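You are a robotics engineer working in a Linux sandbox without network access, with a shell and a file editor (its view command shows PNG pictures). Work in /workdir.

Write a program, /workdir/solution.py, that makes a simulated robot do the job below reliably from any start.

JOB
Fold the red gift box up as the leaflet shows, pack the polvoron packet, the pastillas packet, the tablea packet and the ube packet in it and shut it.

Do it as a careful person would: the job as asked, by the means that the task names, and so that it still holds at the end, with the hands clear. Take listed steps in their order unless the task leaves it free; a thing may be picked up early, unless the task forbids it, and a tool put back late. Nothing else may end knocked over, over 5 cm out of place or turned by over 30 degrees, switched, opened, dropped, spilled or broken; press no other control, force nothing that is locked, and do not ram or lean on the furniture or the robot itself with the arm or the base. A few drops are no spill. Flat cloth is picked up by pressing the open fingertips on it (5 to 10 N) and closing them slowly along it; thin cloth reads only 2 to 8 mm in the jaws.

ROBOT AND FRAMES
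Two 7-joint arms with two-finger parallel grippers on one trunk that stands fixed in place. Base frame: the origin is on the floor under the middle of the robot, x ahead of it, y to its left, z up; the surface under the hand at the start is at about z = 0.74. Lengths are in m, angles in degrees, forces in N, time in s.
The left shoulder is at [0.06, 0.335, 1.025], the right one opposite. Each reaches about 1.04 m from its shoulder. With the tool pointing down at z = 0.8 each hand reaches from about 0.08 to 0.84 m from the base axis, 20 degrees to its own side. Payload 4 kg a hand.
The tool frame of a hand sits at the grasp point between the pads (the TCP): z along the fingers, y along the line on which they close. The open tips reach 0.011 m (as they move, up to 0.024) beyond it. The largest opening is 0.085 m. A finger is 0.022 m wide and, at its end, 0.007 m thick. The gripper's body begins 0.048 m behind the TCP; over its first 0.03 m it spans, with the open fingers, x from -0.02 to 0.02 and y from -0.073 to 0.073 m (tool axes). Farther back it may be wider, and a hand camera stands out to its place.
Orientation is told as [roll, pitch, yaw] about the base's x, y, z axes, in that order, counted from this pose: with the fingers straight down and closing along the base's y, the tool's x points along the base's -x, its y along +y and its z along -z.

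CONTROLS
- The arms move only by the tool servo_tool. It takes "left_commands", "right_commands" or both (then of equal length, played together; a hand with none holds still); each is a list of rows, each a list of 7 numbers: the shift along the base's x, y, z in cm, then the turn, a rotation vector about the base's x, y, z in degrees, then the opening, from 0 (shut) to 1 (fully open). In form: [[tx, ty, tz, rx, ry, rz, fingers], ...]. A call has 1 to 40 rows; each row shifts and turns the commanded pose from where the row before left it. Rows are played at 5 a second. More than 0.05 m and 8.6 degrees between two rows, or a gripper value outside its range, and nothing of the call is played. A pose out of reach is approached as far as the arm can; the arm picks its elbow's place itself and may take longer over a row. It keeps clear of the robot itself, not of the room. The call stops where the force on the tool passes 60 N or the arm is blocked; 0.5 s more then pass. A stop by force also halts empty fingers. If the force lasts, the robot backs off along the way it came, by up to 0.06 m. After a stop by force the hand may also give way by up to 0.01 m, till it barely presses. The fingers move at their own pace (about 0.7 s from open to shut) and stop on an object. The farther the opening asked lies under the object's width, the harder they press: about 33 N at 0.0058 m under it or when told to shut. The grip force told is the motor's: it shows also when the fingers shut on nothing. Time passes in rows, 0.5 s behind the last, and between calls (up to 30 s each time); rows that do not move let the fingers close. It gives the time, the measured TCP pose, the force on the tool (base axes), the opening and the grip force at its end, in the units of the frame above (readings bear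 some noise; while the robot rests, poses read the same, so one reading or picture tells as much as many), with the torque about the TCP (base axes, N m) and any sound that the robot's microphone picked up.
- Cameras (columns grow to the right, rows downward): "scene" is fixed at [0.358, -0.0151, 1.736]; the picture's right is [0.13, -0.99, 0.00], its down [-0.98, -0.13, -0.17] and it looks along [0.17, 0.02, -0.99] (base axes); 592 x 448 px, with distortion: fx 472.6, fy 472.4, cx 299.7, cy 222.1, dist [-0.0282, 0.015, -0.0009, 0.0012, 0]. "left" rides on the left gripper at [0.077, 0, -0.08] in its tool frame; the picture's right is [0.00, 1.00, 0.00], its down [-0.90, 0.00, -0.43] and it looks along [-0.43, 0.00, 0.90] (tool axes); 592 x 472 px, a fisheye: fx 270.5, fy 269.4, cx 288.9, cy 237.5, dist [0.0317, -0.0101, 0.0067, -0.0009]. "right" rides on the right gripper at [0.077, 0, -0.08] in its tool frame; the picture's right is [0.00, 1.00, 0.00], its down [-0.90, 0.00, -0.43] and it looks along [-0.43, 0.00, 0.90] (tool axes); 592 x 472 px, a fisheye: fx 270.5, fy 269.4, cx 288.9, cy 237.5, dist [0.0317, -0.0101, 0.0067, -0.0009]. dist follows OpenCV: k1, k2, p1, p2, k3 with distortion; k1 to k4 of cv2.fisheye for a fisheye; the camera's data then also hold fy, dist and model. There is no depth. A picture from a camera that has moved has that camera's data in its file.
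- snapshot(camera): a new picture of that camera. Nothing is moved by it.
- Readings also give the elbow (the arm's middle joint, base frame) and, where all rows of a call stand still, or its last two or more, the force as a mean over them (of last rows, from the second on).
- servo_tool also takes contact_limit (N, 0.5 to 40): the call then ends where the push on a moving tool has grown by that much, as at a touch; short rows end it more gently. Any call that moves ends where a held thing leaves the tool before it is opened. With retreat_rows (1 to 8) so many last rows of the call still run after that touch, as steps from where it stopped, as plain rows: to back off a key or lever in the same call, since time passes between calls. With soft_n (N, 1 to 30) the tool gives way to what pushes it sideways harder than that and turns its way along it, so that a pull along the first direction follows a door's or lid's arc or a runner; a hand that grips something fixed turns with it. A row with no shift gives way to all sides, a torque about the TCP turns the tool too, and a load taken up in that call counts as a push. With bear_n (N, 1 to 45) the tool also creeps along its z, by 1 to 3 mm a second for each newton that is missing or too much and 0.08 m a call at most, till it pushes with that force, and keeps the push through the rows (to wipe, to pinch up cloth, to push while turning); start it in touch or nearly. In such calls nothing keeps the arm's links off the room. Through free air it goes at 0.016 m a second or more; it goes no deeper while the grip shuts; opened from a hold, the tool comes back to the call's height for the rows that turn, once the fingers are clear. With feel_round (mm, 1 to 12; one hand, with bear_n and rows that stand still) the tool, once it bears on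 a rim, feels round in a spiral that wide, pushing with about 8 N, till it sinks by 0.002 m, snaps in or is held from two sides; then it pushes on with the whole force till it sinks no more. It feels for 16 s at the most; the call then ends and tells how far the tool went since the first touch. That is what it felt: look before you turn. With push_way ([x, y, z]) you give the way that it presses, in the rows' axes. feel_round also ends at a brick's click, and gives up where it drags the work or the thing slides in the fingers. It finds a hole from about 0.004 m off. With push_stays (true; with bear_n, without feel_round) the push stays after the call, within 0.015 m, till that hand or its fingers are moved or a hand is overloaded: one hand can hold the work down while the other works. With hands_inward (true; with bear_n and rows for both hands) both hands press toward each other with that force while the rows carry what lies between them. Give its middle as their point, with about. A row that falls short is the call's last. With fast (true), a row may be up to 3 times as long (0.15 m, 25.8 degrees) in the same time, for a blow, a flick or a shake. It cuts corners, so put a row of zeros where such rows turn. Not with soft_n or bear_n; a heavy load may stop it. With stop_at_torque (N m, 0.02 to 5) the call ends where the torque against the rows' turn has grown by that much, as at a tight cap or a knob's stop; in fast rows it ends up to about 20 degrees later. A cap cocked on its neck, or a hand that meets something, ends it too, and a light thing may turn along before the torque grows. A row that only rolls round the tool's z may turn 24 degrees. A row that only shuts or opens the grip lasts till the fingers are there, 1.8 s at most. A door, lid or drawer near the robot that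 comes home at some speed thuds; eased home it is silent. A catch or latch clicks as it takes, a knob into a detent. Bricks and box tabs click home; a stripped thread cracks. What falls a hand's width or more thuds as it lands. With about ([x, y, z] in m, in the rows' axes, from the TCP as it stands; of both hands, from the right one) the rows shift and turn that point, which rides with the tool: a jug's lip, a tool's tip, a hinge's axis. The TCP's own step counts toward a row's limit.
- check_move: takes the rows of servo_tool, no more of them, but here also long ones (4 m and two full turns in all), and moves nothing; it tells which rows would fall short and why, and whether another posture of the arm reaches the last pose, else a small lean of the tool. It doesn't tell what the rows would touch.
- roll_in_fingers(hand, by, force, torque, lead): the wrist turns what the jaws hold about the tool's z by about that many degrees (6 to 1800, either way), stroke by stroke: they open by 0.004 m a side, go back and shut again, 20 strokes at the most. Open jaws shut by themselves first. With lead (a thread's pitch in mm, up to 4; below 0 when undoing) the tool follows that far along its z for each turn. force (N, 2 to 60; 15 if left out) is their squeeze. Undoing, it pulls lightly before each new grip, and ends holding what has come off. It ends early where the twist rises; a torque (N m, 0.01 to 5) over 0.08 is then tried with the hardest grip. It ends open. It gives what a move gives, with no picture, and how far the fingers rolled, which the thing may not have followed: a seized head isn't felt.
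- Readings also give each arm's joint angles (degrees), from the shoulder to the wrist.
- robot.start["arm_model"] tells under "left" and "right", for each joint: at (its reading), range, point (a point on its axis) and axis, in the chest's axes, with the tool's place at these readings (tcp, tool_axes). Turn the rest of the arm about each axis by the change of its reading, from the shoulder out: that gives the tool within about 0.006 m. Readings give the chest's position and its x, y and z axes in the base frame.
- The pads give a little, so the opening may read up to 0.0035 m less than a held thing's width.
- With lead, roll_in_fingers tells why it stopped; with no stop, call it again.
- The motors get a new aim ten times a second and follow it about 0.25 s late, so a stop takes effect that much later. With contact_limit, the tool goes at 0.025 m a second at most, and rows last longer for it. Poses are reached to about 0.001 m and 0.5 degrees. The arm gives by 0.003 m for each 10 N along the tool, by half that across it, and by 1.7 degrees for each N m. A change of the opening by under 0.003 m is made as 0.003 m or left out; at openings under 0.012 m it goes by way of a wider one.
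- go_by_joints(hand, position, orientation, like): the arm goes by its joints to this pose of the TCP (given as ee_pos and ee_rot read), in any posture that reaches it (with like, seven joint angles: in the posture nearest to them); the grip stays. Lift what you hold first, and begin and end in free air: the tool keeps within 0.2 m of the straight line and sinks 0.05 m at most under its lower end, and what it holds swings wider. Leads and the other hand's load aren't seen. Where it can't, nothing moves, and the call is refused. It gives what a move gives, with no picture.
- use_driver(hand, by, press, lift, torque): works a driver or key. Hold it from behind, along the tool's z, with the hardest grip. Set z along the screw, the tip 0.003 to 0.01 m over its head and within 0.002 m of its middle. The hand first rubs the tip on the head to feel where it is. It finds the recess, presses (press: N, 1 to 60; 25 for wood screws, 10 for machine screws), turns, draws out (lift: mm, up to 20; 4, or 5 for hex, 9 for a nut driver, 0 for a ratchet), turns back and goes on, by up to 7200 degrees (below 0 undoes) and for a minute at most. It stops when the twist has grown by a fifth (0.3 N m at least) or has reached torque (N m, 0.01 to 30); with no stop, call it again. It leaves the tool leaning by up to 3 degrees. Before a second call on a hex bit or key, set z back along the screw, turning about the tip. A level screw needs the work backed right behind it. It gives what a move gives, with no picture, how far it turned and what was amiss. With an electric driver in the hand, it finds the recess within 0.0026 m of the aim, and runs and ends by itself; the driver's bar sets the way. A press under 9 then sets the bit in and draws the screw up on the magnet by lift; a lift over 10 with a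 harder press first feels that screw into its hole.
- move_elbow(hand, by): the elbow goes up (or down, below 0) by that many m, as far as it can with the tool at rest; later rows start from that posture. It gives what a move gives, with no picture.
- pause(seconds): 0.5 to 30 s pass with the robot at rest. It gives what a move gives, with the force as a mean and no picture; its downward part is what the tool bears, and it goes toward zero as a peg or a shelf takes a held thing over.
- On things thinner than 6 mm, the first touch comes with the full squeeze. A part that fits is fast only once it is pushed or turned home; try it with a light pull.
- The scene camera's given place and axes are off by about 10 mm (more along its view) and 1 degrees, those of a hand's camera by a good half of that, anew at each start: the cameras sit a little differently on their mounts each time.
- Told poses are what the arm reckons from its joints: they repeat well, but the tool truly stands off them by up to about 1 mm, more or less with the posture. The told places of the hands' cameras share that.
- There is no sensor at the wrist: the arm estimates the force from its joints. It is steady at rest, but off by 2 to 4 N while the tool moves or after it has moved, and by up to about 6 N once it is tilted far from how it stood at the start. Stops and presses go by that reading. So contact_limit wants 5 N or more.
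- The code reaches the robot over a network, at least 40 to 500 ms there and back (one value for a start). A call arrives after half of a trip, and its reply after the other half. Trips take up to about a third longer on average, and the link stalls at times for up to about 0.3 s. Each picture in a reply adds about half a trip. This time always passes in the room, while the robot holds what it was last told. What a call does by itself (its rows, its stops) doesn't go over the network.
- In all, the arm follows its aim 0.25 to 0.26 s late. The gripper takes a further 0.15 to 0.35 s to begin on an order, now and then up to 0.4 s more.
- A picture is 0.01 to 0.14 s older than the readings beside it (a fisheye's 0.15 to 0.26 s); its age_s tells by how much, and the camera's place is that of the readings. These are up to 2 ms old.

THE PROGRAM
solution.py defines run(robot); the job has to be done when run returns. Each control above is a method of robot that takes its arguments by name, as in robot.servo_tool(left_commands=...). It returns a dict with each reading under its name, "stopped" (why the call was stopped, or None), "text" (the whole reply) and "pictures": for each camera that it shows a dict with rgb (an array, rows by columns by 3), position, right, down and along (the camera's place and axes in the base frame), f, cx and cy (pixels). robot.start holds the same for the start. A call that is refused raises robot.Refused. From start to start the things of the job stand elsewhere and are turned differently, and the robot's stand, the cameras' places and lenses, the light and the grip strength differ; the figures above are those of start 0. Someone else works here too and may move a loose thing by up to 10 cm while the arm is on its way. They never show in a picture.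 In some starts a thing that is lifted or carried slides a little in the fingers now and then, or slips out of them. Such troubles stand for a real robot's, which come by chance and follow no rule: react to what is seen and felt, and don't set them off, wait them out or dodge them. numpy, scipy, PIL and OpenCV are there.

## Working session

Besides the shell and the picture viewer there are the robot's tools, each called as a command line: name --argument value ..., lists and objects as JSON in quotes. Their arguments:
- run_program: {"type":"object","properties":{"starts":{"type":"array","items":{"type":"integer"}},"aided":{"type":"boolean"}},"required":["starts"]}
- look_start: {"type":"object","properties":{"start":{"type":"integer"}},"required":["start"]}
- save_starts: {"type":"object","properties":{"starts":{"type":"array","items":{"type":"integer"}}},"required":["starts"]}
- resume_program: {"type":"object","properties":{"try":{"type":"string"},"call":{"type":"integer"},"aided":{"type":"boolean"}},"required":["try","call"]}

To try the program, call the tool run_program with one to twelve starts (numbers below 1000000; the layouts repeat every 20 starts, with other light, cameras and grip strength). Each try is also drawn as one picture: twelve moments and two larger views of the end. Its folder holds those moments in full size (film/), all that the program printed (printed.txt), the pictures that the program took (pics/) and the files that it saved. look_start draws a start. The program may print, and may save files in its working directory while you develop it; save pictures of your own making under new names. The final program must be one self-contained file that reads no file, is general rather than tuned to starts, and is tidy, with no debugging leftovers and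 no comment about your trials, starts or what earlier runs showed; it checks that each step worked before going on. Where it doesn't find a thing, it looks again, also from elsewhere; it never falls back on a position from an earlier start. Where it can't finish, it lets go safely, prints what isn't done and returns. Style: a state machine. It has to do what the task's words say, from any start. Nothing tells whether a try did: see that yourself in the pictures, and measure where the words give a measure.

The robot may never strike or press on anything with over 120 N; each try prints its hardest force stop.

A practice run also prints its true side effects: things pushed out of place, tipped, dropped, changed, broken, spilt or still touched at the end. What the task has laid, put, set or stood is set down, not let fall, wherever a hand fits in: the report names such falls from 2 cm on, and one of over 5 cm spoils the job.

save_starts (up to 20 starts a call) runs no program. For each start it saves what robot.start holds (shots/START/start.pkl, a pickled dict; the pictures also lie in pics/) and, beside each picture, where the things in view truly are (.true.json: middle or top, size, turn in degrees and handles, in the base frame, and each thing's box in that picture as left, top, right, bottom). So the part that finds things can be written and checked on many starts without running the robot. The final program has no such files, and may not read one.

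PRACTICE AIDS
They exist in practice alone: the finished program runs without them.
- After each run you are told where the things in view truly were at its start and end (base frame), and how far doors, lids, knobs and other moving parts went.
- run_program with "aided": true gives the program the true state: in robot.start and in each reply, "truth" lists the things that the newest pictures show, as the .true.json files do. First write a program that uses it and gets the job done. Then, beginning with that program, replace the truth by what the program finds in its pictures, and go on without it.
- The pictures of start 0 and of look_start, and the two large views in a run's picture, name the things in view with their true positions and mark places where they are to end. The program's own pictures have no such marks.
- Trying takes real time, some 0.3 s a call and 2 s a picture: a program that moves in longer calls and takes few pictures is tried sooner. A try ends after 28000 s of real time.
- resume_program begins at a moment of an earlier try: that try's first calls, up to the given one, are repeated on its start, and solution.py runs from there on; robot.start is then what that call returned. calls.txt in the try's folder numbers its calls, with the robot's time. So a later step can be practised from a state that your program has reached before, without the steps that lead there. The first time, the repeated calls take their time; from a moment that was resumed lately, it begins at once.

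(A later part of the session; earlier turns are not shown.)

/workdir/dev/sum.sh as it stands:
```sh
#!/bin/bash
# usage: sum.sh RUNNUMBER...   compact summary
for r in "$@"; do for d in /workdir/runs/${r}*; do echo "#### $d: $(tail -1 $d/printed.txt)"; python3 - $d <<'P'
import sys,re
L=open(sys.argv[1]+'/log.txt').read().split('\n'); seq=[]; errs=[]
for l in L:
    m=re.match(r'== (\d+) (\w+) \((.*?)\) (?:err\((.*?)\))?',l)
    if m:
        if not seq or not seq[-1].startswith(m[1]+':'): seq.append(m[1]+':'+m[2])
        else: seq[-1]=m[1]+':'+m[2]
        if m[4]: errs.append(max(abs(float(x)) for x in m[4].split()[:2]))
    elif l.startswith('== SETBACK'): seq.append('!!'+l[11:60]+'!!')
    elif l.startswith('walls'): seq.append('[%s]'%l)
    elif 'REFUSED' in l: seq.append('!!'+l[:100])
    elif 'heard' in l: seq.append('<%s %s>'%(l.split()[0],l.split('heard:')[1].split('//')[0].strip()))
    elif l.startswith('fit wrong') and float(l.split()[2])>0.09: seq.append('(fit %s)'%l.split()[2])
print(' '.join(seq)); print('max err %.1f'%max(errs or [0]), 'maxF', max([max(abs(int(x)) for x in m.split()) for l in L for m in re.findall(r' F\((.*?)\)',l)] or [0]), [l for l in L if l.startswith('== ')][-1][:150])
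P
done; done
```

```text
truly, parts that move: red gift box left lid wing turns from 90 (shut) to 0 (open) degrees: 0 at the start, -1.5 to 172 on the way, 92 at the end; red gift box left back ear turns from 90 (shut) to 0 (open) degrees: 0 at the start, -13.1 to 159.5 on the way, 89.5 at the end; red gift box lid turns from 90 (shut) to 0 (open) degrees: -0 at the start, -42.6 to 91.1 on the way, 91.1 at the end; red gift box back wall turns from 90 (shut) to 0 (open) degrees: -0 at the start, -0.6 to 148.6 on the way, 91.2 at the end; red gift box right front ear turns from 90 (shut) to 0 (open) degrees: -0 at the start, -0 to 162.5 on the way, 89.5 at the end; red gift box right inner wall turns from 90 (shut) to 0 (open) degrees: 0 at the start, 0 to 109 on the way, 93 at the end; red gift box right wall top turns from 90 (shut) to 0 (open) degrees: 0 at the start, 0 to 98.9 on the way, 86.3 at the end; red gift box tuck flap turns from 90 (shut) to 0 (open) degrees: -0 at the start, -0.7 to 118.3 on the way, 88.5 at the end
The box is folded, packed and shut.

start 36: the program ran to its end; ended at 805 s after 347 calls; force stops 0; side effects: none; picture: runs/076_start36/film.png
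truly, at the start (base frame, m): red gift box middle [0.342, 0.099, 0.741], turned -111.0 degrees; polvoron packet middle [0.375, 0.387, 0.751], turned -98.0 degrees; red gift box inside top [0.346, 0.098, 0.743], turned -111.0 degrees; pastillas packet middle [0.5, 0.387, 0.75], turned -115.0 degrees; tablea packet middle [0.37, -0.21, 0.752], turned -79.0 degrees; ube packet middle [0.496, -0.181, 0.749], turned -76.0 degrees; red gift box left inner wall middle [0.41, 0.281, 0.741], turned to 0.0 degrees (shut 90.0, open 0.0); red gift box left wall top middle [0.398, 0.249, 0.741], turned to 0.0 degrees (shut 90.0, open 0.0); red gift box left outer wall middle [0.386, 0.216, 0.741], turned to -0.0 degrees (shut 90.0, open 0.0); red gift box right back ear middle [0.385, -0.041, 0.741], turned to 0.0 degrees (shut 90.0, open 0.0); red gift box right outer wall middle [0.298, -0.018, 0.741], turned to -0.0 degrees (shut 90.0, open 0.0); red gift box right wall top middle [0.286, -0.05, 0.741], turned to 0.0 degrees (shut 90.0, open 0.0); red gift box left back ear middle [0.466, 0.177, 0.741], turned to 0.0 degrees (shut 90.0, open 0.0); red gift box right lid wing middle [0.474, -0.063, 0.741], turned to 0.0 degrees (shut 90.0, open 0.0); red gift box back wall middle [0.427, 0.067, 0.741], turned to -0.0 degrees (shut 90.0, open 0.0); red gift box right inner wall middle [0.274, -0.083, 0.741], turned to 0.0 degrees (shut 90.0, open 0.0)
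truly, at the end (base frame, m): red gift box left wall top middle [0.471, 0.087, 0.805], turned to 90.1 degrees (shut 90.0, open 0.0); red gift box right wall top middle [0.473, -0.094, 0.805], turned to 87.8 degrees (shut 90.0, open 0.0); red gift box left outer wall middle [0.471, 0.09, 0.773], turned to 89.6 degrees (shut 90.0, open 0.0); red gift box right outer wall middle [0.473, -0.097, 0.773], turned to 89.6 degrees (shut 90.0, open 0.0); red gift box left lid wing middle [0.472, 0.078, 0.779], turned to 91.7 degrees (shut 90.0, open 0.0); red gift box left inner wall middle [0.471, 0.083, 0.774], turned to 89.3 degrees (shut 90.0, open 0.0); red gift box right lid wing middle [0.473, -0.084, 0.779], turned to 92.6 degrees (shut 90.0, open 0.0); red gift box right inner wall middle [0.473, -0.09, 0.774], turned to 91.5 degrees (shut 90.0, open 0.0); red gift box lid middle [0.472, -0.003, 0.802], turned to 91.3 degrees (shut 90.0, open 0.0); red gift box back wall middle [0.53, -0.003, 0.773], turned to 91.0 degrees (shut 90.0, open 0.0); red gift box front wall middle [0.413, -0.004, 0.773], turned to 89.4 degrees (shut 90.0, open 0.0); box leaflet middle [0.772, 0.057, 0.873], turned -97.0 degrees
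truly, parts that move: red gift box left inner wall turns from 90 (shut) to 0 (open) degrees: 0 at the start, -0.1 to 109.5 on the way, 89.3 at the end; red gift box left wall top turns from 90 (shut) to 0 (open) degrees: 0 at the start, -0.1 to 98.4 on the way, 90.1 at the end; red gift box left outer wall turns from 90 (shut) to 0 (open) degrees: -0 at the start, -0 to 90.4 on the way, 89.6 at the end; red gift box right back ear turns from 90 (shut) to 0 (open) degrees: 0 at the start, -6.7 to 161.5 on the way, 89.5 at the end; red gift box right outer wall turns from 90 (shut) to 0 (open) degrees: -0 at the start, -0 to 90.4 on the way, 89.6 at the end; red gift box right wall top turns from 90 (shut) to 0 (open) degrees: 0 at the start, 0 to 99 on the way, 87.8 at the end; red gift box left back ear turns from 90 (shut) to 0 (open) degrees: 0 at the start, -30.1 to 155.5 on the way, 89.5 at the end; red gift box right lid wing turns from 90 (shut) to 0 (open) degrees: 0 at the start, -1.4 to 166.8 on the way, 92.6 at the end
The box is folded, packed and shut.

start 37: the program ran to its end; ended at 688 s after 334 calls; force stops 0; side effects: none; picture: runs/076_start37/film.png
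truly, at the start (base frame, m): red gift box middle [0.359, 0.045, 0.741], turned -113.0 degrees; polvoron packet middle [0.333, 0.332, 0.751], turned -94.0 degrees; red gift box inside top [0.362, 0.044, 0.743], turned -113.0 degrees; pastillas packet middle [0.478, 0.337, 0.75], turned -81.0 degrees; tablea packet middle [0.352, -0.267, 0.752], turned -83.0 degrees; ube packet middle [0.51, -0.28, 0.749], turned -107.0 degrees; red gift box right lid wing middle [0.483, -0.123, 0.741], turned to 0.0 degrees (shut 90.0, open 0.0); red gift box tuck flap middle [0.602, -0.059, 0.741], turned to -0.0 degrees (shut 90.0, open 0.0); red gift box lid middle [0.524, -0.025, 0.741], turned to -0.0 degrees (shut 90.0, open 0.0); red gift box left inner wall middle [0.435, 0.224, 0.741], turned to 0.0 degrees (shut 90.0, open 0.0); red gift box right back ear middle [0.395, -0.097, 0.741], turned to 0.0 degrees (shut 90.0, open 0.0); red gift box back wall middle [0.442, 0.009, 0.741], turned to -0.0 degrees (shut 90.0, open 0.0); red gift box left wall top middle [0.422, 0.192, 0.741], turned to 0.0 degrees (shut 90.0, open 0.0); red gift box left lid wing middle [0.566, 0.071, 0.741], turned to 0.0 degrees (shut 90.0, open 0.0); red gift box left outer wall middle [0.408, 0.16, 0.741], turned to -0.0 degrees (shut 90.0, open 0.0); box leaflet middle [0.778, 0.023, 0.873], turned -93.0 degrees
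truly, at the end (base frame, m): red gift box left wall top middle [0.489, 0.086, 0.805], turned to 87.1 degrees (shut 90.0, open 0.0); red gift box right wall top middle [0.496, -0.095, 0.805], turned to 86.1 degrees (shut 90.0, open 0.0); red gift box left outer wall middle [0.489, 0.089, 0.773], turned to 89.6 degrees (shut 90.0, open 0.0); red gift box right outer wall middle [0.496, -0.098, 0.773], turned to 89.6 degrees (shut 90.0, open 0.0); red gift box left lid wing middle [0.49, 0.076, 0.779], turned to 92.6 degrees (shut 90.0, open 0.0); red gift box left inner wall middle [0.489, 0.082, 0.774], turned to 92.3 degrees (shut 90.0, open 0.0); red gift box right lid wing middle [0.496, -0.086, 0.779], turned to 92.1 degrees (shut 90.0, open 0.0); red gift box right inner wall middle [0.496, -0.091, 0.774], turned to 93.2 degrees (shut 90.0, open 0.0); red gift box lid middle [0.493, -0.005, 0.802], turned to 91.1 degrees (shut 90.0, open 0.0); red gift box back wall middle [0.551, -0.003, 0.773], turned to 91.2 degrees (shut 90.0, open 0.0); red gift box front wall middle [0.433, -0.007, 0.773], turned to 89.2 degrees (shut 90.0, open 0.0); box leaflet middle [0.778, 0.023, 0.873], turned -93.0 degrees
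truly, parts that move: red gift box right lid wing turns from 90 (shut) to 0 (open) degrees: 0 at the start, -1.2 to 172 on the way, 92.1 at the end; red gift box tuck flap turns from 90 (shut) to 0 (open) degrees: -0 at the start, -1.9 to 113.1 on the way, 88.5 at the end; red gift box lid turns from 90 (shut) to 0 (open) degrees: -0 at the start, -42.5 to 91.1 on the way, 91.1 at the end; red gift box left inner wall turns from 90 (shut) to 0 (open) degrees: 0 at the start, -0.1 to 110.1 on the way, 92.3 at the end; red gift box right back ear turns from 90 (shut) to 0 (open) degrees: 0 at the start, -13.8 to 160.2 on the way, 89.5 at the end; red gift box back wall turns from 90 (shut) to 0 (open) degrees: -0 at the start, -0.7 to 148.8 on the way, 91.2 at the end; red gift box left wall top turns from 90 (shut) to 0 (open) degrees: 0 at the start, -0.1 to 98.1 on the way, 87.1 at the end; red gift box left lid wing turns from 90 (shut) to 0 (open) degrees: 0 at the start, -1.8 to 166.4 on the way, 92.6 at the end
pack: the packet is not in the fingers
The box is folded, packed and shut.

start 38: the program ran to its end; ended at 805 s after 361 calls; force stops 0; side effects: none; picture: runs/076_start38/film.png
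truly, at the start (base frame, m): red gift box middle [0.387, -0.063, 0.741], turned -60.0 degrees; polvoron packet middle [0.357, 0.241, 0.751], turned -90.0 degrees; red gift box inside top [0.39, -0.061, 0.743], turned -60.0 degrees; pastillas packet middle [0.48, 0.241, 0.75], turned -119.0 degrees; tablea packet middle [0.347, -0.374, 0.752], turned -112.0 degrees; ube packet middle [0.475, -0.356, 0.749], turned -102.0 degrees; red gift box left lid wing middle [0.491, 0.117, 0.741], turned to 0.0 degrees (shut 90.0, open 0.0); red gift box left back ear middle [0.406, 0.082, 0.741], turned to 0.0 degrees (shut 90.0, open 0.0); red gift box right inner wall middle [0.483, -0.232, 0.741], turned to 0.0 degrees (shut 90.0, open 0.0); red gift box right wall top middle [0.466, -0.202, 0.741], turned to 0.0 degrees (shut 90.0, open 0.0); red gift box left wall top middle [0.307, 0.075, 0.741], turned to 0.0 degrees (shut 90.0, open 0.0); red gift box right outer wall middle [0.449, -0.172, 0.741], turned to -0.0 degrees (shut 90.0, open 0.0); red gift box left inner wall middle [0.29, 0.105, 0.741], turned to 0.0 degrees (shut 90.0, open 0.0); red gift box left outer wall middle [0.325, 0.045, 0.741], turned to -0.0 degrees (shut 90.0, open 0.0); red gift box right front ear middle [0.367, -0.209, 0.741], turned to -0.0 degrees (shut 90.0, open 0.0); red gift box lid middle [0.542, 0.026, 0.741], turned to -0.0 degrees (shut 90.0, open 0.0)
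truly, at the end (base frame, m): red gift box right wall top middle [0.471, -0.093, 0.805], turned to 87.0 degrees (shut 90.0, open 0.0); red gift box left wall top middle [0.471, 0.088, 0.805], turned to 87.4 degrees (shut 90.0, open 0.0); red gift box right outer wall middle [0.471, -0.096, 0.773], turned to 89.6 degrees (shut 90.0, open 0.0); red gift box left outer wall middle [0.471, 0.091, 0.773], turned to 89.6 degrees (shut 90.0, open 0.0); red gift box right lid wing middle [0.472, -0.083, 0.779], turned to 92.2 degrees (shut 90.0, open 0.0); red gift box right inner wall middle [0.471, -0.089, 0.774], turned to 92.3 degrees (shut 90.0, open 0.0); red gift box left lid wing middle [0.472, 0.079, 0.779], turned to 92.7 degrees (shut 90.0, open 0.0); red gift box left inner wall middle [0.471, 0.084, 0.774], turned to 91.9 degrees (shut 90.0, open 0.0); red gift box lid middle [0.472, -0.002, 0.802], turned to 91.5 degrees (shut 90.0, open 0.0); red gift box back wall middle [0.529, -0.002, 0.773], turned to 90.8 degrees (shut 90.0, open 0.0); red gift box tuck flap middle [0.415, -0.002, 0.772], turned to 88.1 degrees (shut 90.0, open 0.0); red gift box front wall middle [0.412, -0.002, 0.773], turned to 89.6 degrees (shut 90.0, open 0.0); box leaflet middle [0.809, -0.041, 0.873], turned -90.0 degrees
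truly, parts that move: red gift box left lid wing turns from 90 (shut) to 0 (open) degrees: 0 at the start, -2 to 172 on the way, 92.7 at the end; red gift box left back ear turns from 90 (shut) to 0 (open) degrees: 0 at the start, -14.6 to 159.3 on the way, 89.5 at the end; red gift box right inner wall turns from 90 (shut) to 0 (open) degrees: 0 at the start, -0.1 to 109.4 on the way, 92.3 at the end; red gift box right wall top turns from 90 (shut) to 0 (open) degrees: 0 at the start, -0.1 to 98.7 on the way, 87 at the end; red gift box left wall top turns from 90 (shut) to 0 (open) degrees: 0 at the start, -0.1 to 98.8 on the way, 87.4 at the end; red gift box right outer wall turns from 90 (shut) to 0 (open) degrees: -0 at the start, -0.1 to 90.4 on the way, 89.6 at the end; red gift box left inner wall turns from 90 (shut) to 0 (open) degrees: 0 at the start, 0 to 110.2 on the way, 91.9 at the end; red gift box left outer wall turns from 90 (shut) to 0 (open) degrees: -0 at the start, -0 to 90.4 on the way, 89.6 at the end
front: the front edge slips off the fingertip
The box is folded, packed and shut.

start 39: the program ran to its end; ended at 650 s after 338 calls; force stops 0; side effects: none; picture: runs/076_start39/film.png
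truly, at the start (base frame, m): red gift box middle [0.44, -0.142, 0.741], turned -85.0 degrees; polvoron packet middle [0.464, 0.196, 0.751], turned -79.0 degrees; red gift box inside top [0.444, -0.142, 0.743], turned -85.0 degrees; pastillas packet middle [0.606, 0.179, 0.75], turned -76.0 degrees; tablea packet middle [0.473, -0.427, 0.752], turned -80.0 degrees; ube packet middle [0.608, -0.421, 0.749], turned -76.0 degrees; red gift box left back ear middle [0.519, -0.019, 0.741], turned to 0.0 degrees (shut 90.0, open 0.0); red gift box left inner wall middle [0.423, 0.051, 0.741], turned to 0.0 degrees (shut 90.0, open 0.0); red gift box left wall top middle [0.426, 0.017, 0.741], turned to 0.0 degrees (shut 90.0, open 0.0); red gift box left lid wing middle [0.611, -0.022, 0.741], turned to 0.0 degrees (shut 90.0, open 0.0); red gift box right inner wall middle [0.457, -0.336, 0.741], turned to 0.0 degrees (shut 90.0, open 0.0); red gift box left outer wall middle [0.429, -0.018, 0.741], turned to -0.0 degrees (shut 90.0, open 0.0); red gift box right wall top middle [0.454, -0.301, 0.741], turned to 0.0 degrees (shut 90.0, open 0.0); red gift box right outer wall middle [0.451, -0.267, 0.741], turned to -0.0 degrees (shut 90.0, open 0.0); red gift box right back ear middle [0.539, -0.25, 0.741], turned to 0.0 degrees (shut 90.0, open 0.0); red gift box back wall middle [0.531, -0.134, 0.741], turned to -0.0 degrees (shut 90.0, open 0.0)
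truly, at the end (base frame, m): red gift box right wall top middle [0.473, -0.092, 0.805], turned to 88.4 degrees (shut 90.0, open 0.0); red gift box left wall top middle [0.472, 0.088, 0.805], turned to 87.4 degrees (shut 90.0, open 0.0); red gift box right outer wall middle [0.473, -0.096, 0.773], turned to 89.6 degrees (shut 90.0, open 0.0); red gift box left outer wall middle [0.472, 0.091, 0.773], turned to 89.6 degrees (shut 90.0, open 0.0); red gift box right lid wing middle [0.474, -0.084, 0.779], turned to 91.3 degrees (shut 90.0, open 0.0); red gift box right inner wall middle [0.473, -0.089, 0.774], turned to 91.0 degrees (shut 90.0, open 0.0); red gift box left lid wing middle [0.473, 0.08, 0.779], turned to 90.7 degrees (shut 90.0, open 0.0); red gift box left inner wall middle [0.472, 0.084, 0.774], turned to 92.0 degrees (shut 90.0, open 0.0); red gift box lid middle [0.473, -0.002, 0.802], turned to 91.2 degrees (shut 90.0, open 0.0); red gift box back wall middle [0.531, -0.002, 0.773], turned to 91.1 degrees (shut 90.0, open 0.0); red gift box tuck flap middle [0.416, -0.003, 0.772], turned to 88.4 degrees (shut 90.0, open 0.0); red gift box front wall middle [0.413, -0.003, 0.773], turned to 89.3 degrees (shut 90.0, open 0.0); box leaflet middle [0.89, -0.094, 0.873], turned -79.0 degrees
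truly, parts that move: red gift box left back ear turns from 90 (shut) to 0 (open) degrees: 0 at the start, -10.2 to 158.1 on the way, 89.5 at the end; red gift box left inner wall turns from 90 (shut) to 0 (open) degrees: 0 at the start, 0 to 104.6 on the way, 92 at the end; red gift box left wall top turns from 90 (shut) to 0 (open) degrees: 0 at the start, 0 to 96.8 on the way, 87.4 at the end; red gift box left lid wing turns from 90 (shut) to 0 (open) degrees: 0 at the start, -1.2 to 172 on the way, 90.7 at the end; red gift box right inner wall turns from 90 (shut) to 0 (open) degrees: 0 at the start, 0 to 109.4 on the way, 91 at the end; red gift box left outer wall turns from 90 (shut) to 0 (open) degrees: -0 at the start, -0 to 90.4 on the way, 89.6 at the end; red gift box right wall top turns from 90 (shut) to 0 (open) degrees: 0 at the start, 0 to 98.4 on the way, 88.4 at the end; red gift box right outer wall turns from 90 (shut) to 0 (open) degrees: -0 at the start, -0 to 90.4 on the way, 89.6 at the end
The box is folded, packed and shut.
```

```bash
cd /workdir; dev/sum.sh 076 | grep -v "^max err" | sed 's/ *[0-9]*:\(survey\|front\|back\|ears\|sides\|pack\|flaps\|shut\|end\)/ \1/g; s/<[0-9]* click, click>/CC/g' | cut -c1-420; grep -h "left the tool" runs/066*/log.txt runs/076*/log.txt | grep stow | cut -c1-125
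```

```text
#### /workdir/runs/076_start30: The box is folded, packed and shut.
 survey front [walls 0 0 d1.9 y-0.2 0.032] back ears ears sides [walls 88 92 d2.4 y0.1 0.026] CC sides [walls 89 89 d1.4 y-0.0 0.071] CC pack pack pack pack flaps flaps shut end
#### /workdir/runs/076_start31: The box is folded, packed and shut.
 survey front [walls 0 0 d0.7 y0.0 0.030] back ears ears sides [walls 88 95 d2.1 y-0.2 0.037] CC sides [walls 89 90 d1.3 y-0.2 0.064] CC pack pack pack pack flaps flaps shut end
#### /workdir/runs/076_start32: The box is folded, packed and shut.
 survey front [walls 0 0 d0.8 y-0.1 0.030] back ears ears sides [walls 85 91 d2.7 y0.4 0.043] CC sides [walls 89 90 d2.6 y-0.2 0.057] CC pack pack pack pack pack flaps flaps shut end
#### /workdir/runs/076_start33: The box is folded, packed and shut.
 survey front [walls 0 0 d0.6 y-0.1 0.029] back ears ears sides [walls 87 94 d2.5 y-0.2 0.055] CC sides [walls 91 90 d1.5 y-0.0 0.056] CC pack pack pack pack flaps flaps shut end
#### /workdir/runs/076_start34: Not finished: it found no way there; nothing moved; stopped at the step 'sides'.
 survey front [walls 0 0 d1.7 y0.0 0.028] back ears ears sides [walls 90 93 d0.5 y0.3 0.036] CC !!167 REFUSED go_by_joints it found no way there; nothing moved end
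#### /workdir/runs/076_start35: The box is folded, packed and shut.
 survey front [walls 0 0 d0.5 y0.2 0.033] back ears ears sides [walls 86 92 d1.6 y0.5 0.034] CC sides [walls 88 90 d1.1 y-0.1 0.062] CC pack pack pack pack pack flaps flaps shut end
#### /workdir/runs/076_start36: The box is folded, packed and shut.
 survey front [walls 0 0 d1.5 y0.2 0.056] back ears ears sides [walls 90 93 d1.6 y-0.8 0.040] CC sides [walls 89 90 d2.1 y-0.3 0.053] CC pack pack pack pack flaps flaps shut end
#### /workdir/runs/076_start37: The box is folded, packed and shut.
 survey front [walls 0 0 d1.6 y0.0 0.032] back ears ears sides [walls 89 93 d3.4 y0.4 0.027] CC sides [walls 89 90 d2.0 y0.1 0.060] CC pack !!the packet is not in the fingers!! pack pack pack pack flaps flaps shut end
#### /workdir/runs/076_start38: The box is folded, packed and shut.
 survey front [walls 0 0 d0.7 y-0.1 0.027] !!the front edge slips off the fingertip!! front [walls 4 0 d0.4 y-0.1 0.027] back ears ears sides [walls 88 93 d0.6 y0.4 0.050] CC sides [walls 88 90 d0.4 y-0.2 0.068] CC pack pack pack pack flaps flaps shut end
#### /workdir/runs/076_start39: The box is folded, packed and shut.
 survey front [walls 0 0 d0.8 y-0.2 0.023] back ears ears sides [walls 90 96 d3.0 y0.5 0.047] CC sides [walls 88 89 d0.6 y-0.1 0.058] CC pack pack pack pack flaps flaps shut end
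250 stow:1054  R(205 -10 72) F(1 -1 1) w0 j108,41,46,102 box(-1 -1 -0) tab(227 -12 12 y-40 t0) stopped in row 15 (right hand)
234 stow:1054  R(351 -73 72) F(0 1 -1) w0 j120,30,34,62 box(0 0 -0) tab(337 -107 13 y-102 t0) stopped in row 5 (right hand): 
252 stow:1054  R(274 -10 73) F(2 0 -3) w0 j107,42,47,112 box(1 -0 -0) tab(323 -12 12 y-33 t0) stopped in row 11 (right hand):
```

```bash
cd /workdir && wc -l src/*.py && cat src/3_hands.py
```

```text
  163 src/1_geometry.py
  287 src/2_vision.py
  201 src/3_hands.py
  345 src/4_steps.py
   87 src/5_packets.py
  327 src/6_job.py
 1410 total
# -------------------------------------------------------------------------------- motion

TOOL_AT_ZERO = np.diag([-1.0, 1, -1])
ARM_POSTURE = [-30, 35, -55, 85, 10, 70, 90]
MAX_ROWS = 40


class Setback(Exception):
    """A step did not go as planned; the hands must be freed and the work looked at again."""


class Hands:
    """Moves the two hands by poses in the box's frame, which `side` = -1 mirrors."""

    def __init__(self, robot):
        self.robot = robot
        self.reading = robot.start
        self.aims = {hand: self.measured(hand) for hand in HANDS}
        self.side, self.axes, self.origin = 1, np.eye(3), np.zeros(3)
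        self.clicks = 0

    def face(self, box, side):
        axes, self.origin = box_frame(box)
        self.side, self.axes = side, axes @ np.diag([side, 1.0, 1])

    def hand(self, role):
        return "right" if (role == "work") == (self.side > 0) else "left"

    def to_base(self, pose):
        return Pose(self.origin + self.axes @ pose.tcp, self.axes @ pose.axes * (1, self.side, 1), pose.opening)

    def to_box(self, pose):
        return Pose((pose.tcp - self.origin) @ self.axes, self.axes.T @ pose.axes * (1, self.side, 1), pose.opening)

    def measured(self, hand):
        turn = Rotation.from_euler("xyz", self.reading[f"{hand}_ee_rot"], degrees=True).as_matrix()
        return Pose(1000 * np.array(self.reading[f"{hand}_ee_pos"]), turn @ TOOL_AT_ZERO,
                    1000 * self.reading[f"{hand}_grip_width"])

    def aim(self, role):
        return self.to_box(self.aims[self.hand(role)])

    def lag(self, role):
        """How far a hand stands off its aim, as a load holds it back."""
        return self.to_box(self.measured(self.hand(role))).tcp - self.aim(role).tcp

    def is_held_back(self, role, direction, by):
        return self.lag(role) @ direction < -by

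    def force(self, role):
        return np.array(self.reading[f"{self.hand(role)}_wrist_force"]) @ self.axes

    def width(self, role):
        return self.measured(self.hand(role)).opening

    def settle(self, *hands):
        """Count further moves from where the hands really are."""
        for hand in hands:
            self.aims[hand] = self.measured(hand).opened(self.aims[hand].opening)

    def track(self, hand, way, step, turn):
        """The poses of a way, with more between them so that no stride is too long."""
        last, poses = self.aims[hand], []
        for pose in map(self.to_base, way):
            shift, swing = pose.tcp - last.tcp, turn_between(last.axes, pose.axes)
            count = int(max(np.linalg.norm(shift) / step, np.linalg.norm(swing) / turn)) + 1
            for share in np.arange(1, count + 1) / count:
                poses.append(Pose(last.tcp + share * shift,
                                  Rotation.from_rotvec(share * swing, degrees=True).as_matrix() @ last.axes,
                                  last.opening + share * (pose.opening - last.opening)))
            last = pose
        return poses

    def tracks(self, hold, work, step, turn):
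        tracks = {self.hand(role): self.track(self.hand(role), way, step, turn)
                  for role, way in (("hold", hold), ("work", work)) if way}
        length = max(map(len, tracks.values()))
        return {hand: track + track[-1:] * (length - len(track)) for hand, track in tracks.items()}

    @staticmethod
    def rows(start, poses):
        return [[*map(float, (pose.tcp - last.tcp) / 10), *map(float, turn_between(last.axes, pose.axes)),
                 float(np.clip(pose.opening / OPEN, 0, 1))] for last, pose in zip([start, *poses], poses)]

    def go(self, hold=None, work=None, step=35, turn=7.5, touch=None, free=False):
        """Move through the poses given for each role.

        With `touch` (N) the move ends at a contact, and the result tells if there was one.
        `free` says that it ends in free air, where a drift of the aims can be taken out.
        """
        tracks = self.tracks(hold, work, step, turn)
        moving = list(tracks)
        limit = {"contact_limit": touch} if touch else {}
        while any(tracks.values()):
            commands = {f"{hand}_commands": self.rows(self.aims[hand], track[:MAX_ROWS])
                        for hand, track in tracks.items()}
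            self.reading = self.robot.servo_tool(**commands, **limit)
            for hand, track in tracks.items():
                self.aims[hand] = track[:MAX_ROWS][-1]
            text, stopped = self.reading["text"], self.reading["stopped"]
            self.clicks += text.count("click")
            played = MAX_ROWS
            if stopped and "left the tool" in text:
                # Card that slides over a finger is taken for a loss too, and both hands go slack.
                played = int(re.search(r"stopped in row (\d+)", text)[1]) - 1
                length = max(map(len, tracks.values()))
                tracks = {hand: tracks.get(hand, [self.aims[hand]] * length) for hand in HANDS}
                self.settle(*HANDS)
            elif stopped or "short by" in text:
                self.settle(*tracks)
                if stopped and touch:
                    return True
                raise Setback(stopped or "a pose was out of reach")
            tracks = {hand: track[played:] for hand, track in tracks.items()}
        if free:
            self.settle(*moving)
        return False

    def wrist_flipped(self, role):
        return self.reading[f"{self.hand(role)}_joint angles"][5] < 0

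    def unwind(self, role, pose):
        """Rise to the height of a pose and go there by the joints, into the arm's usual posture."""
        rise = max(0, pose.tcp[2] - self.aim(role).tcp[2])
        with suppress(Setback):
            self.go(**{role: [self.aim(role).shifted(0, 0, rise)]})
        hand, pose = self.hand(role), self.to_base(pose)
        angles = Rotation.from_matrix(pose.axes @ TOOL_AT_ZERO).as_euler("xyz", degrees=True)
        self.reading = self.robot.go_by_joints(hand=hand, position=(pose.tcp / 1000).tolist(),
                                               orientation=angles.tolist(), like=ARM_POSTURE)
        self.settle(hand)

    def expect_width(self, role, least, most, otherwise):
        if not least <= self.width(role) <= most:
            raise Setback(otherwise)

    def press(self, role, pose, force, sideways=(0, 0), give=0.38):
        """Bear down with a force on something that a pose just touches (`give`: mm per N)."""
        self.go(**{role: [pose.shifted(0, 0, 40)]}, free=True)
        self.go(**{role: [pose.shifted(0, 0, 6)]}, step=15)
        unloaded = self.force(role)
        self.go(**{role: [pose.shifted(0, 0, -0.6 * give * force)]}, step=5)
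        for _ in range(2):
            missing = (*sideways, force) - (self.force(role) - unloaded)
            self.go(**{role: [self.aim(role).shifted(*(-missing * (0.45, 0.45, give)))]}, step=4)
        if (self.force(role) - unloaded)[2] < force / 2:
            raise Setback("there was nothing to press on")

    def force_down(self, role, pose, most, give=0.4):
        """Bring a hand down to a pose against friction, with `most` N; tell how high above it stays."""
        depth = 0
        for _ in range(8):
            self.go(**{role: [pose.shifted(0, 0, -depth)] * 2}, step=4)
            short = self.lag(role)[2] - depth
            further = min(short, give * (most - self.force(role)[2]))
            if further < 1:
                break
            depth += further + 0.5
        return short


class Rehearsal(Hands):
    """Goes through steps without moving, to ask the robot whether their poses are in reach."""

    def __init__(self, hands):
        self.__dict__.update(hands.__dict__)
        self.aims = dict(hands.aims)
        self.way = [dict(hands.aims)]

    def go(self, hold=None, work=None, **_):
        tracks = self.tracks(hold, work, 60, 15)
        for poses in zip(*tracks.values()):
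            self.aims.update(zip(tracks, poses))
            self.way.append(dict(self.aims))
        self.clicks += 1
        return False

    def is_held_back(self, role, direction, by):
        return True

    def expect_width(self, role, least, most, otherwise):
        pass

    def press(self, role, pose, force, sideways=(0, 0), give=0.38):
        self.go(**{role: [pose]})

    def force_down(self, role, pose, most, give=0.4):
        self.go(**{role: [pose]})
        return 0

    def in_reach(self):
        strides = [max(max(np.linalg.norm(b[hand].tcp - a[hand].tcp) / 4,
                           np.linalg.norm(turn_between(a[hand].axes, b[hand].axes))) for hand in HANDS)
                   for a, b in zip(self.way, self.way[1:])]
        covered = np.cumsum(strides)
        picks = np.unique(np.searchsorted(covered, np.linspace(0, covered[-1], MAX_ROWS)))
        commands = {f"{hand}_commands": self.rows(self.way[0][hand], [self.way[i + 1][hand] for i in picks])
                    for hand in HANDS}
        return "fall short" not in self.robot.check_move(**commands)["text"]
```

```bash
cd /workdir && tail -n 40 runs/076_start34/log.txt | cut -c1-420; tail -n 15 runs/076_start34/printed.txt
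```

```text
131 hold_front_upright:801  R(-39 -59 51) F(-0 -1 4) w3 j111,-15,22,75 box(1 -0 0) F 90 
132 take_ears:822  L(94 2 111) F(-1 -1 -4) w40 j126,-75,-54,42 g0 box(1 1 0)  
133 take_ears:823  L(94 1 52) F(-1 -0 -4) w40 j128,-63,-59,31 g0 box(1 1 0)  
134 take_ears:824  L(91 2 52) F(0 -1 -3) w3 j128,-64,-59,32 g22 box(1 1 0) LBE 90 LFE 90 
135 take_ears:826  L(90 0 44) F(1 -1 15) w3 j110,-106,-43,82 g22 box(1 -0 0) B 80 LBE 92 LFE 92 
136 force_down:603  L(89 -0 43) F(1 -3 19) w3 j110,-106,-43,82 g23 box(1 -0 0)  
137 force_down:603  L(89 -1 32) F(2 -6 26) w3 j110,-104,-42,81 g22 box(0 -1 -1) B 92 F 92 
138 force_down:603  L(89 -1 32) F(2 -6 27) w3 j110,-104,-42,81 g23 box(0 -1 -1)  
139 force_down:603  L(89 -1 32) F(3 -7 31) w3 j110,-104,-42,80 g22 box(0 -1 -1)  
140 force_down:603  L(89 -1 32) F(3 -7 31) w3 j110,-104,-42,80 g23 box(0 -1 -1)  
141 take_ears:829  L(91 -2 34) F(0 -0 -1) w3 j110,-105,-42,82 g22 box(1 -0 0) tilt1  
142 leave_front:724  R(-60 -59 136) F(2 -0 1) w50 j109,-14,36,74 box(0 -2 0) tilt1  
143 get_under_side:868  L(-97 -3 38) F(1 -2 -2) w3 j116,-98,-28,78 box(-3 -2 -1) tilt11 LI 2 LR 2 LW 6 
144 get_under_side:869  R(264 2 125) F(-1 -1 4) w0 j103,21,48,170 box(-3 -2 0) tilt11 LBE 90 
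145 get_under_side:870  R(221 -1 43) F(-1 0 3) w0 j107,38,39,157 box(-3 -2 0) tilt11  
146 get_under_side:871  L(-90 -2 35) F(-2 -1 -2) w3 j110,-106,-42,82 box(-0 -1 0) tilt1 F 91 LW 1 RI 9 RR 10 RW 11 
walls 90 93 d0.5 y0.3 0.036
149 curl_side:876  R(135 -1 104) F(-1 -1 3) w75 j106,37,41,132 box(-1 -1 0) RBE 89 RFE 89 RI 6 RR 7 RW 88 
150 curl_side:877  R(81 -2 75) F(1 -1 5) w55 j98,42,48,118 box(-1 -2 -1) RI 9 RR 92 RW 90 
151 seat_tabs:888  R(79 -2 32) F(-0 0 6) w30 j95,46,51,113 box(-0 -2 0) B 89 F 89 LFE 90 RI 63 RR 98 
152 seat_tabs:892  R(81 -2 32) F(1 2 2) w26 j96,46,50,112 box(1 -2 0) RI 77 RR 87 stopped in row 3 (right hand): the held thing left the tool; the commanded pose is now the measured one
153 seat_tabs:892  L(-90 -2 34) F(3 -2 -2) w3 j110,-106,-42,82 R(83 0 32) F(-1 -1 4) w25 j95,46,51,113 box(1 -0 0) RI 85 RR 82 stopped in row 1 (right hand): the held thing left the tool; the commanded pose is now the measured one
154 seat_tabs:892  L(-90 -2 34) F(2 -2 -2) w3 j110,-106,-42,82 R(83 0 32) F(-0 -1 4) w25 j95,46,50,113 box(1 -0 0)  
155 seat_tabs:892  R(85 1 34) F(-1 1 4) w20 j96,46,50,113 box(1 -0 0) RI 104 RR 71 stopped in row 3 (right hand): the held thing left the tool; the commanded pose is now the measured one
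156 seat_tabs:892  L(-90 -2 35) F(2 -2 -2) w3 j110,-106,-42,82 R(85 1 34) F(-1 1 4) w20 j96,46,50,113 box(-0 -0 0)  
157 seat_tabs:892  R(87 0 34) F(-0 -0 1) w16 j96,46,50,113 box(1 -0 0)  
158 seat_tabs:892  R(89 0 34) F(-3 0 2) w14 j96,46,50,113 box(2 -0 0) RI 106 
159 seat_tabs:892  R(90 0 33) F(0 1 2) w9 j96,46,50,113 box(1 -0 0) RI 109 
160 seat_tabs:895  R(90 -0 33) F(0 1 1) w10 j96,46,51,113 box(2 -1 0) tilt1 RI 100 RR 81 heard: click, click
161 seat_tabs:897  R(89 -0 114) F(0 1 2) w0 j93,40,60,118 box(-0 -0 0)  
162 seat_tabs:899  R(88 0 96) F(0 -0 2) w0 j93,40,58,118 box(-0 -0 0)  
163 seat_tabs:900  R(88 1 90) F(2 -4 23) w0 j93,41,57,117 box(-0 -0 0) RI 92 RR 88 
164 seat_tabs:901  R(99 -10 151) F(-0 -0 1) w0 j92,36,63,120 box(-0 -0 0)  
165 let_go:849  L(-111 -17 124) F(-0 -0 -2) w40 j111,-120,-48,95 box(-0 -0 0) LBE 81 LFE 84 
166 unwind:576  L(-110 -18 310) F(-0 -1 -2) w40 j91,-140,-72,117 box(-0 -0 0)  
167 REFUSED go_by_joints it found no way there; nothing moved
168 let_go:1207  R(99 -10 270) F(-1 1 2) w25 j80,29,80,127 box(-0 -0 0)  
169 let_go:1207  L(-110 -36 427) F(2 -1 -3) w65 j74,-146,-90,124 box(-0 -0 0)  
== 169 end (489 -2 -0.3) err(0.1 -0.4 -0.3) F 63/89 B 64/89 Lid -17/-15 LFE 92/84 LBE 86/81 RFE 84/90 RBE 82/90 RW 1/90 RR 0/88 RI 3/92
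mount [-0.93 -2.15  5.56 -0.1  -0.31 -0.33 -7.52  5.54 -0.96  0.15 -0.01 -0.56] z 739.6
Not finished: it found no way there; nothing moved; stopped at the step 'sides'.
```

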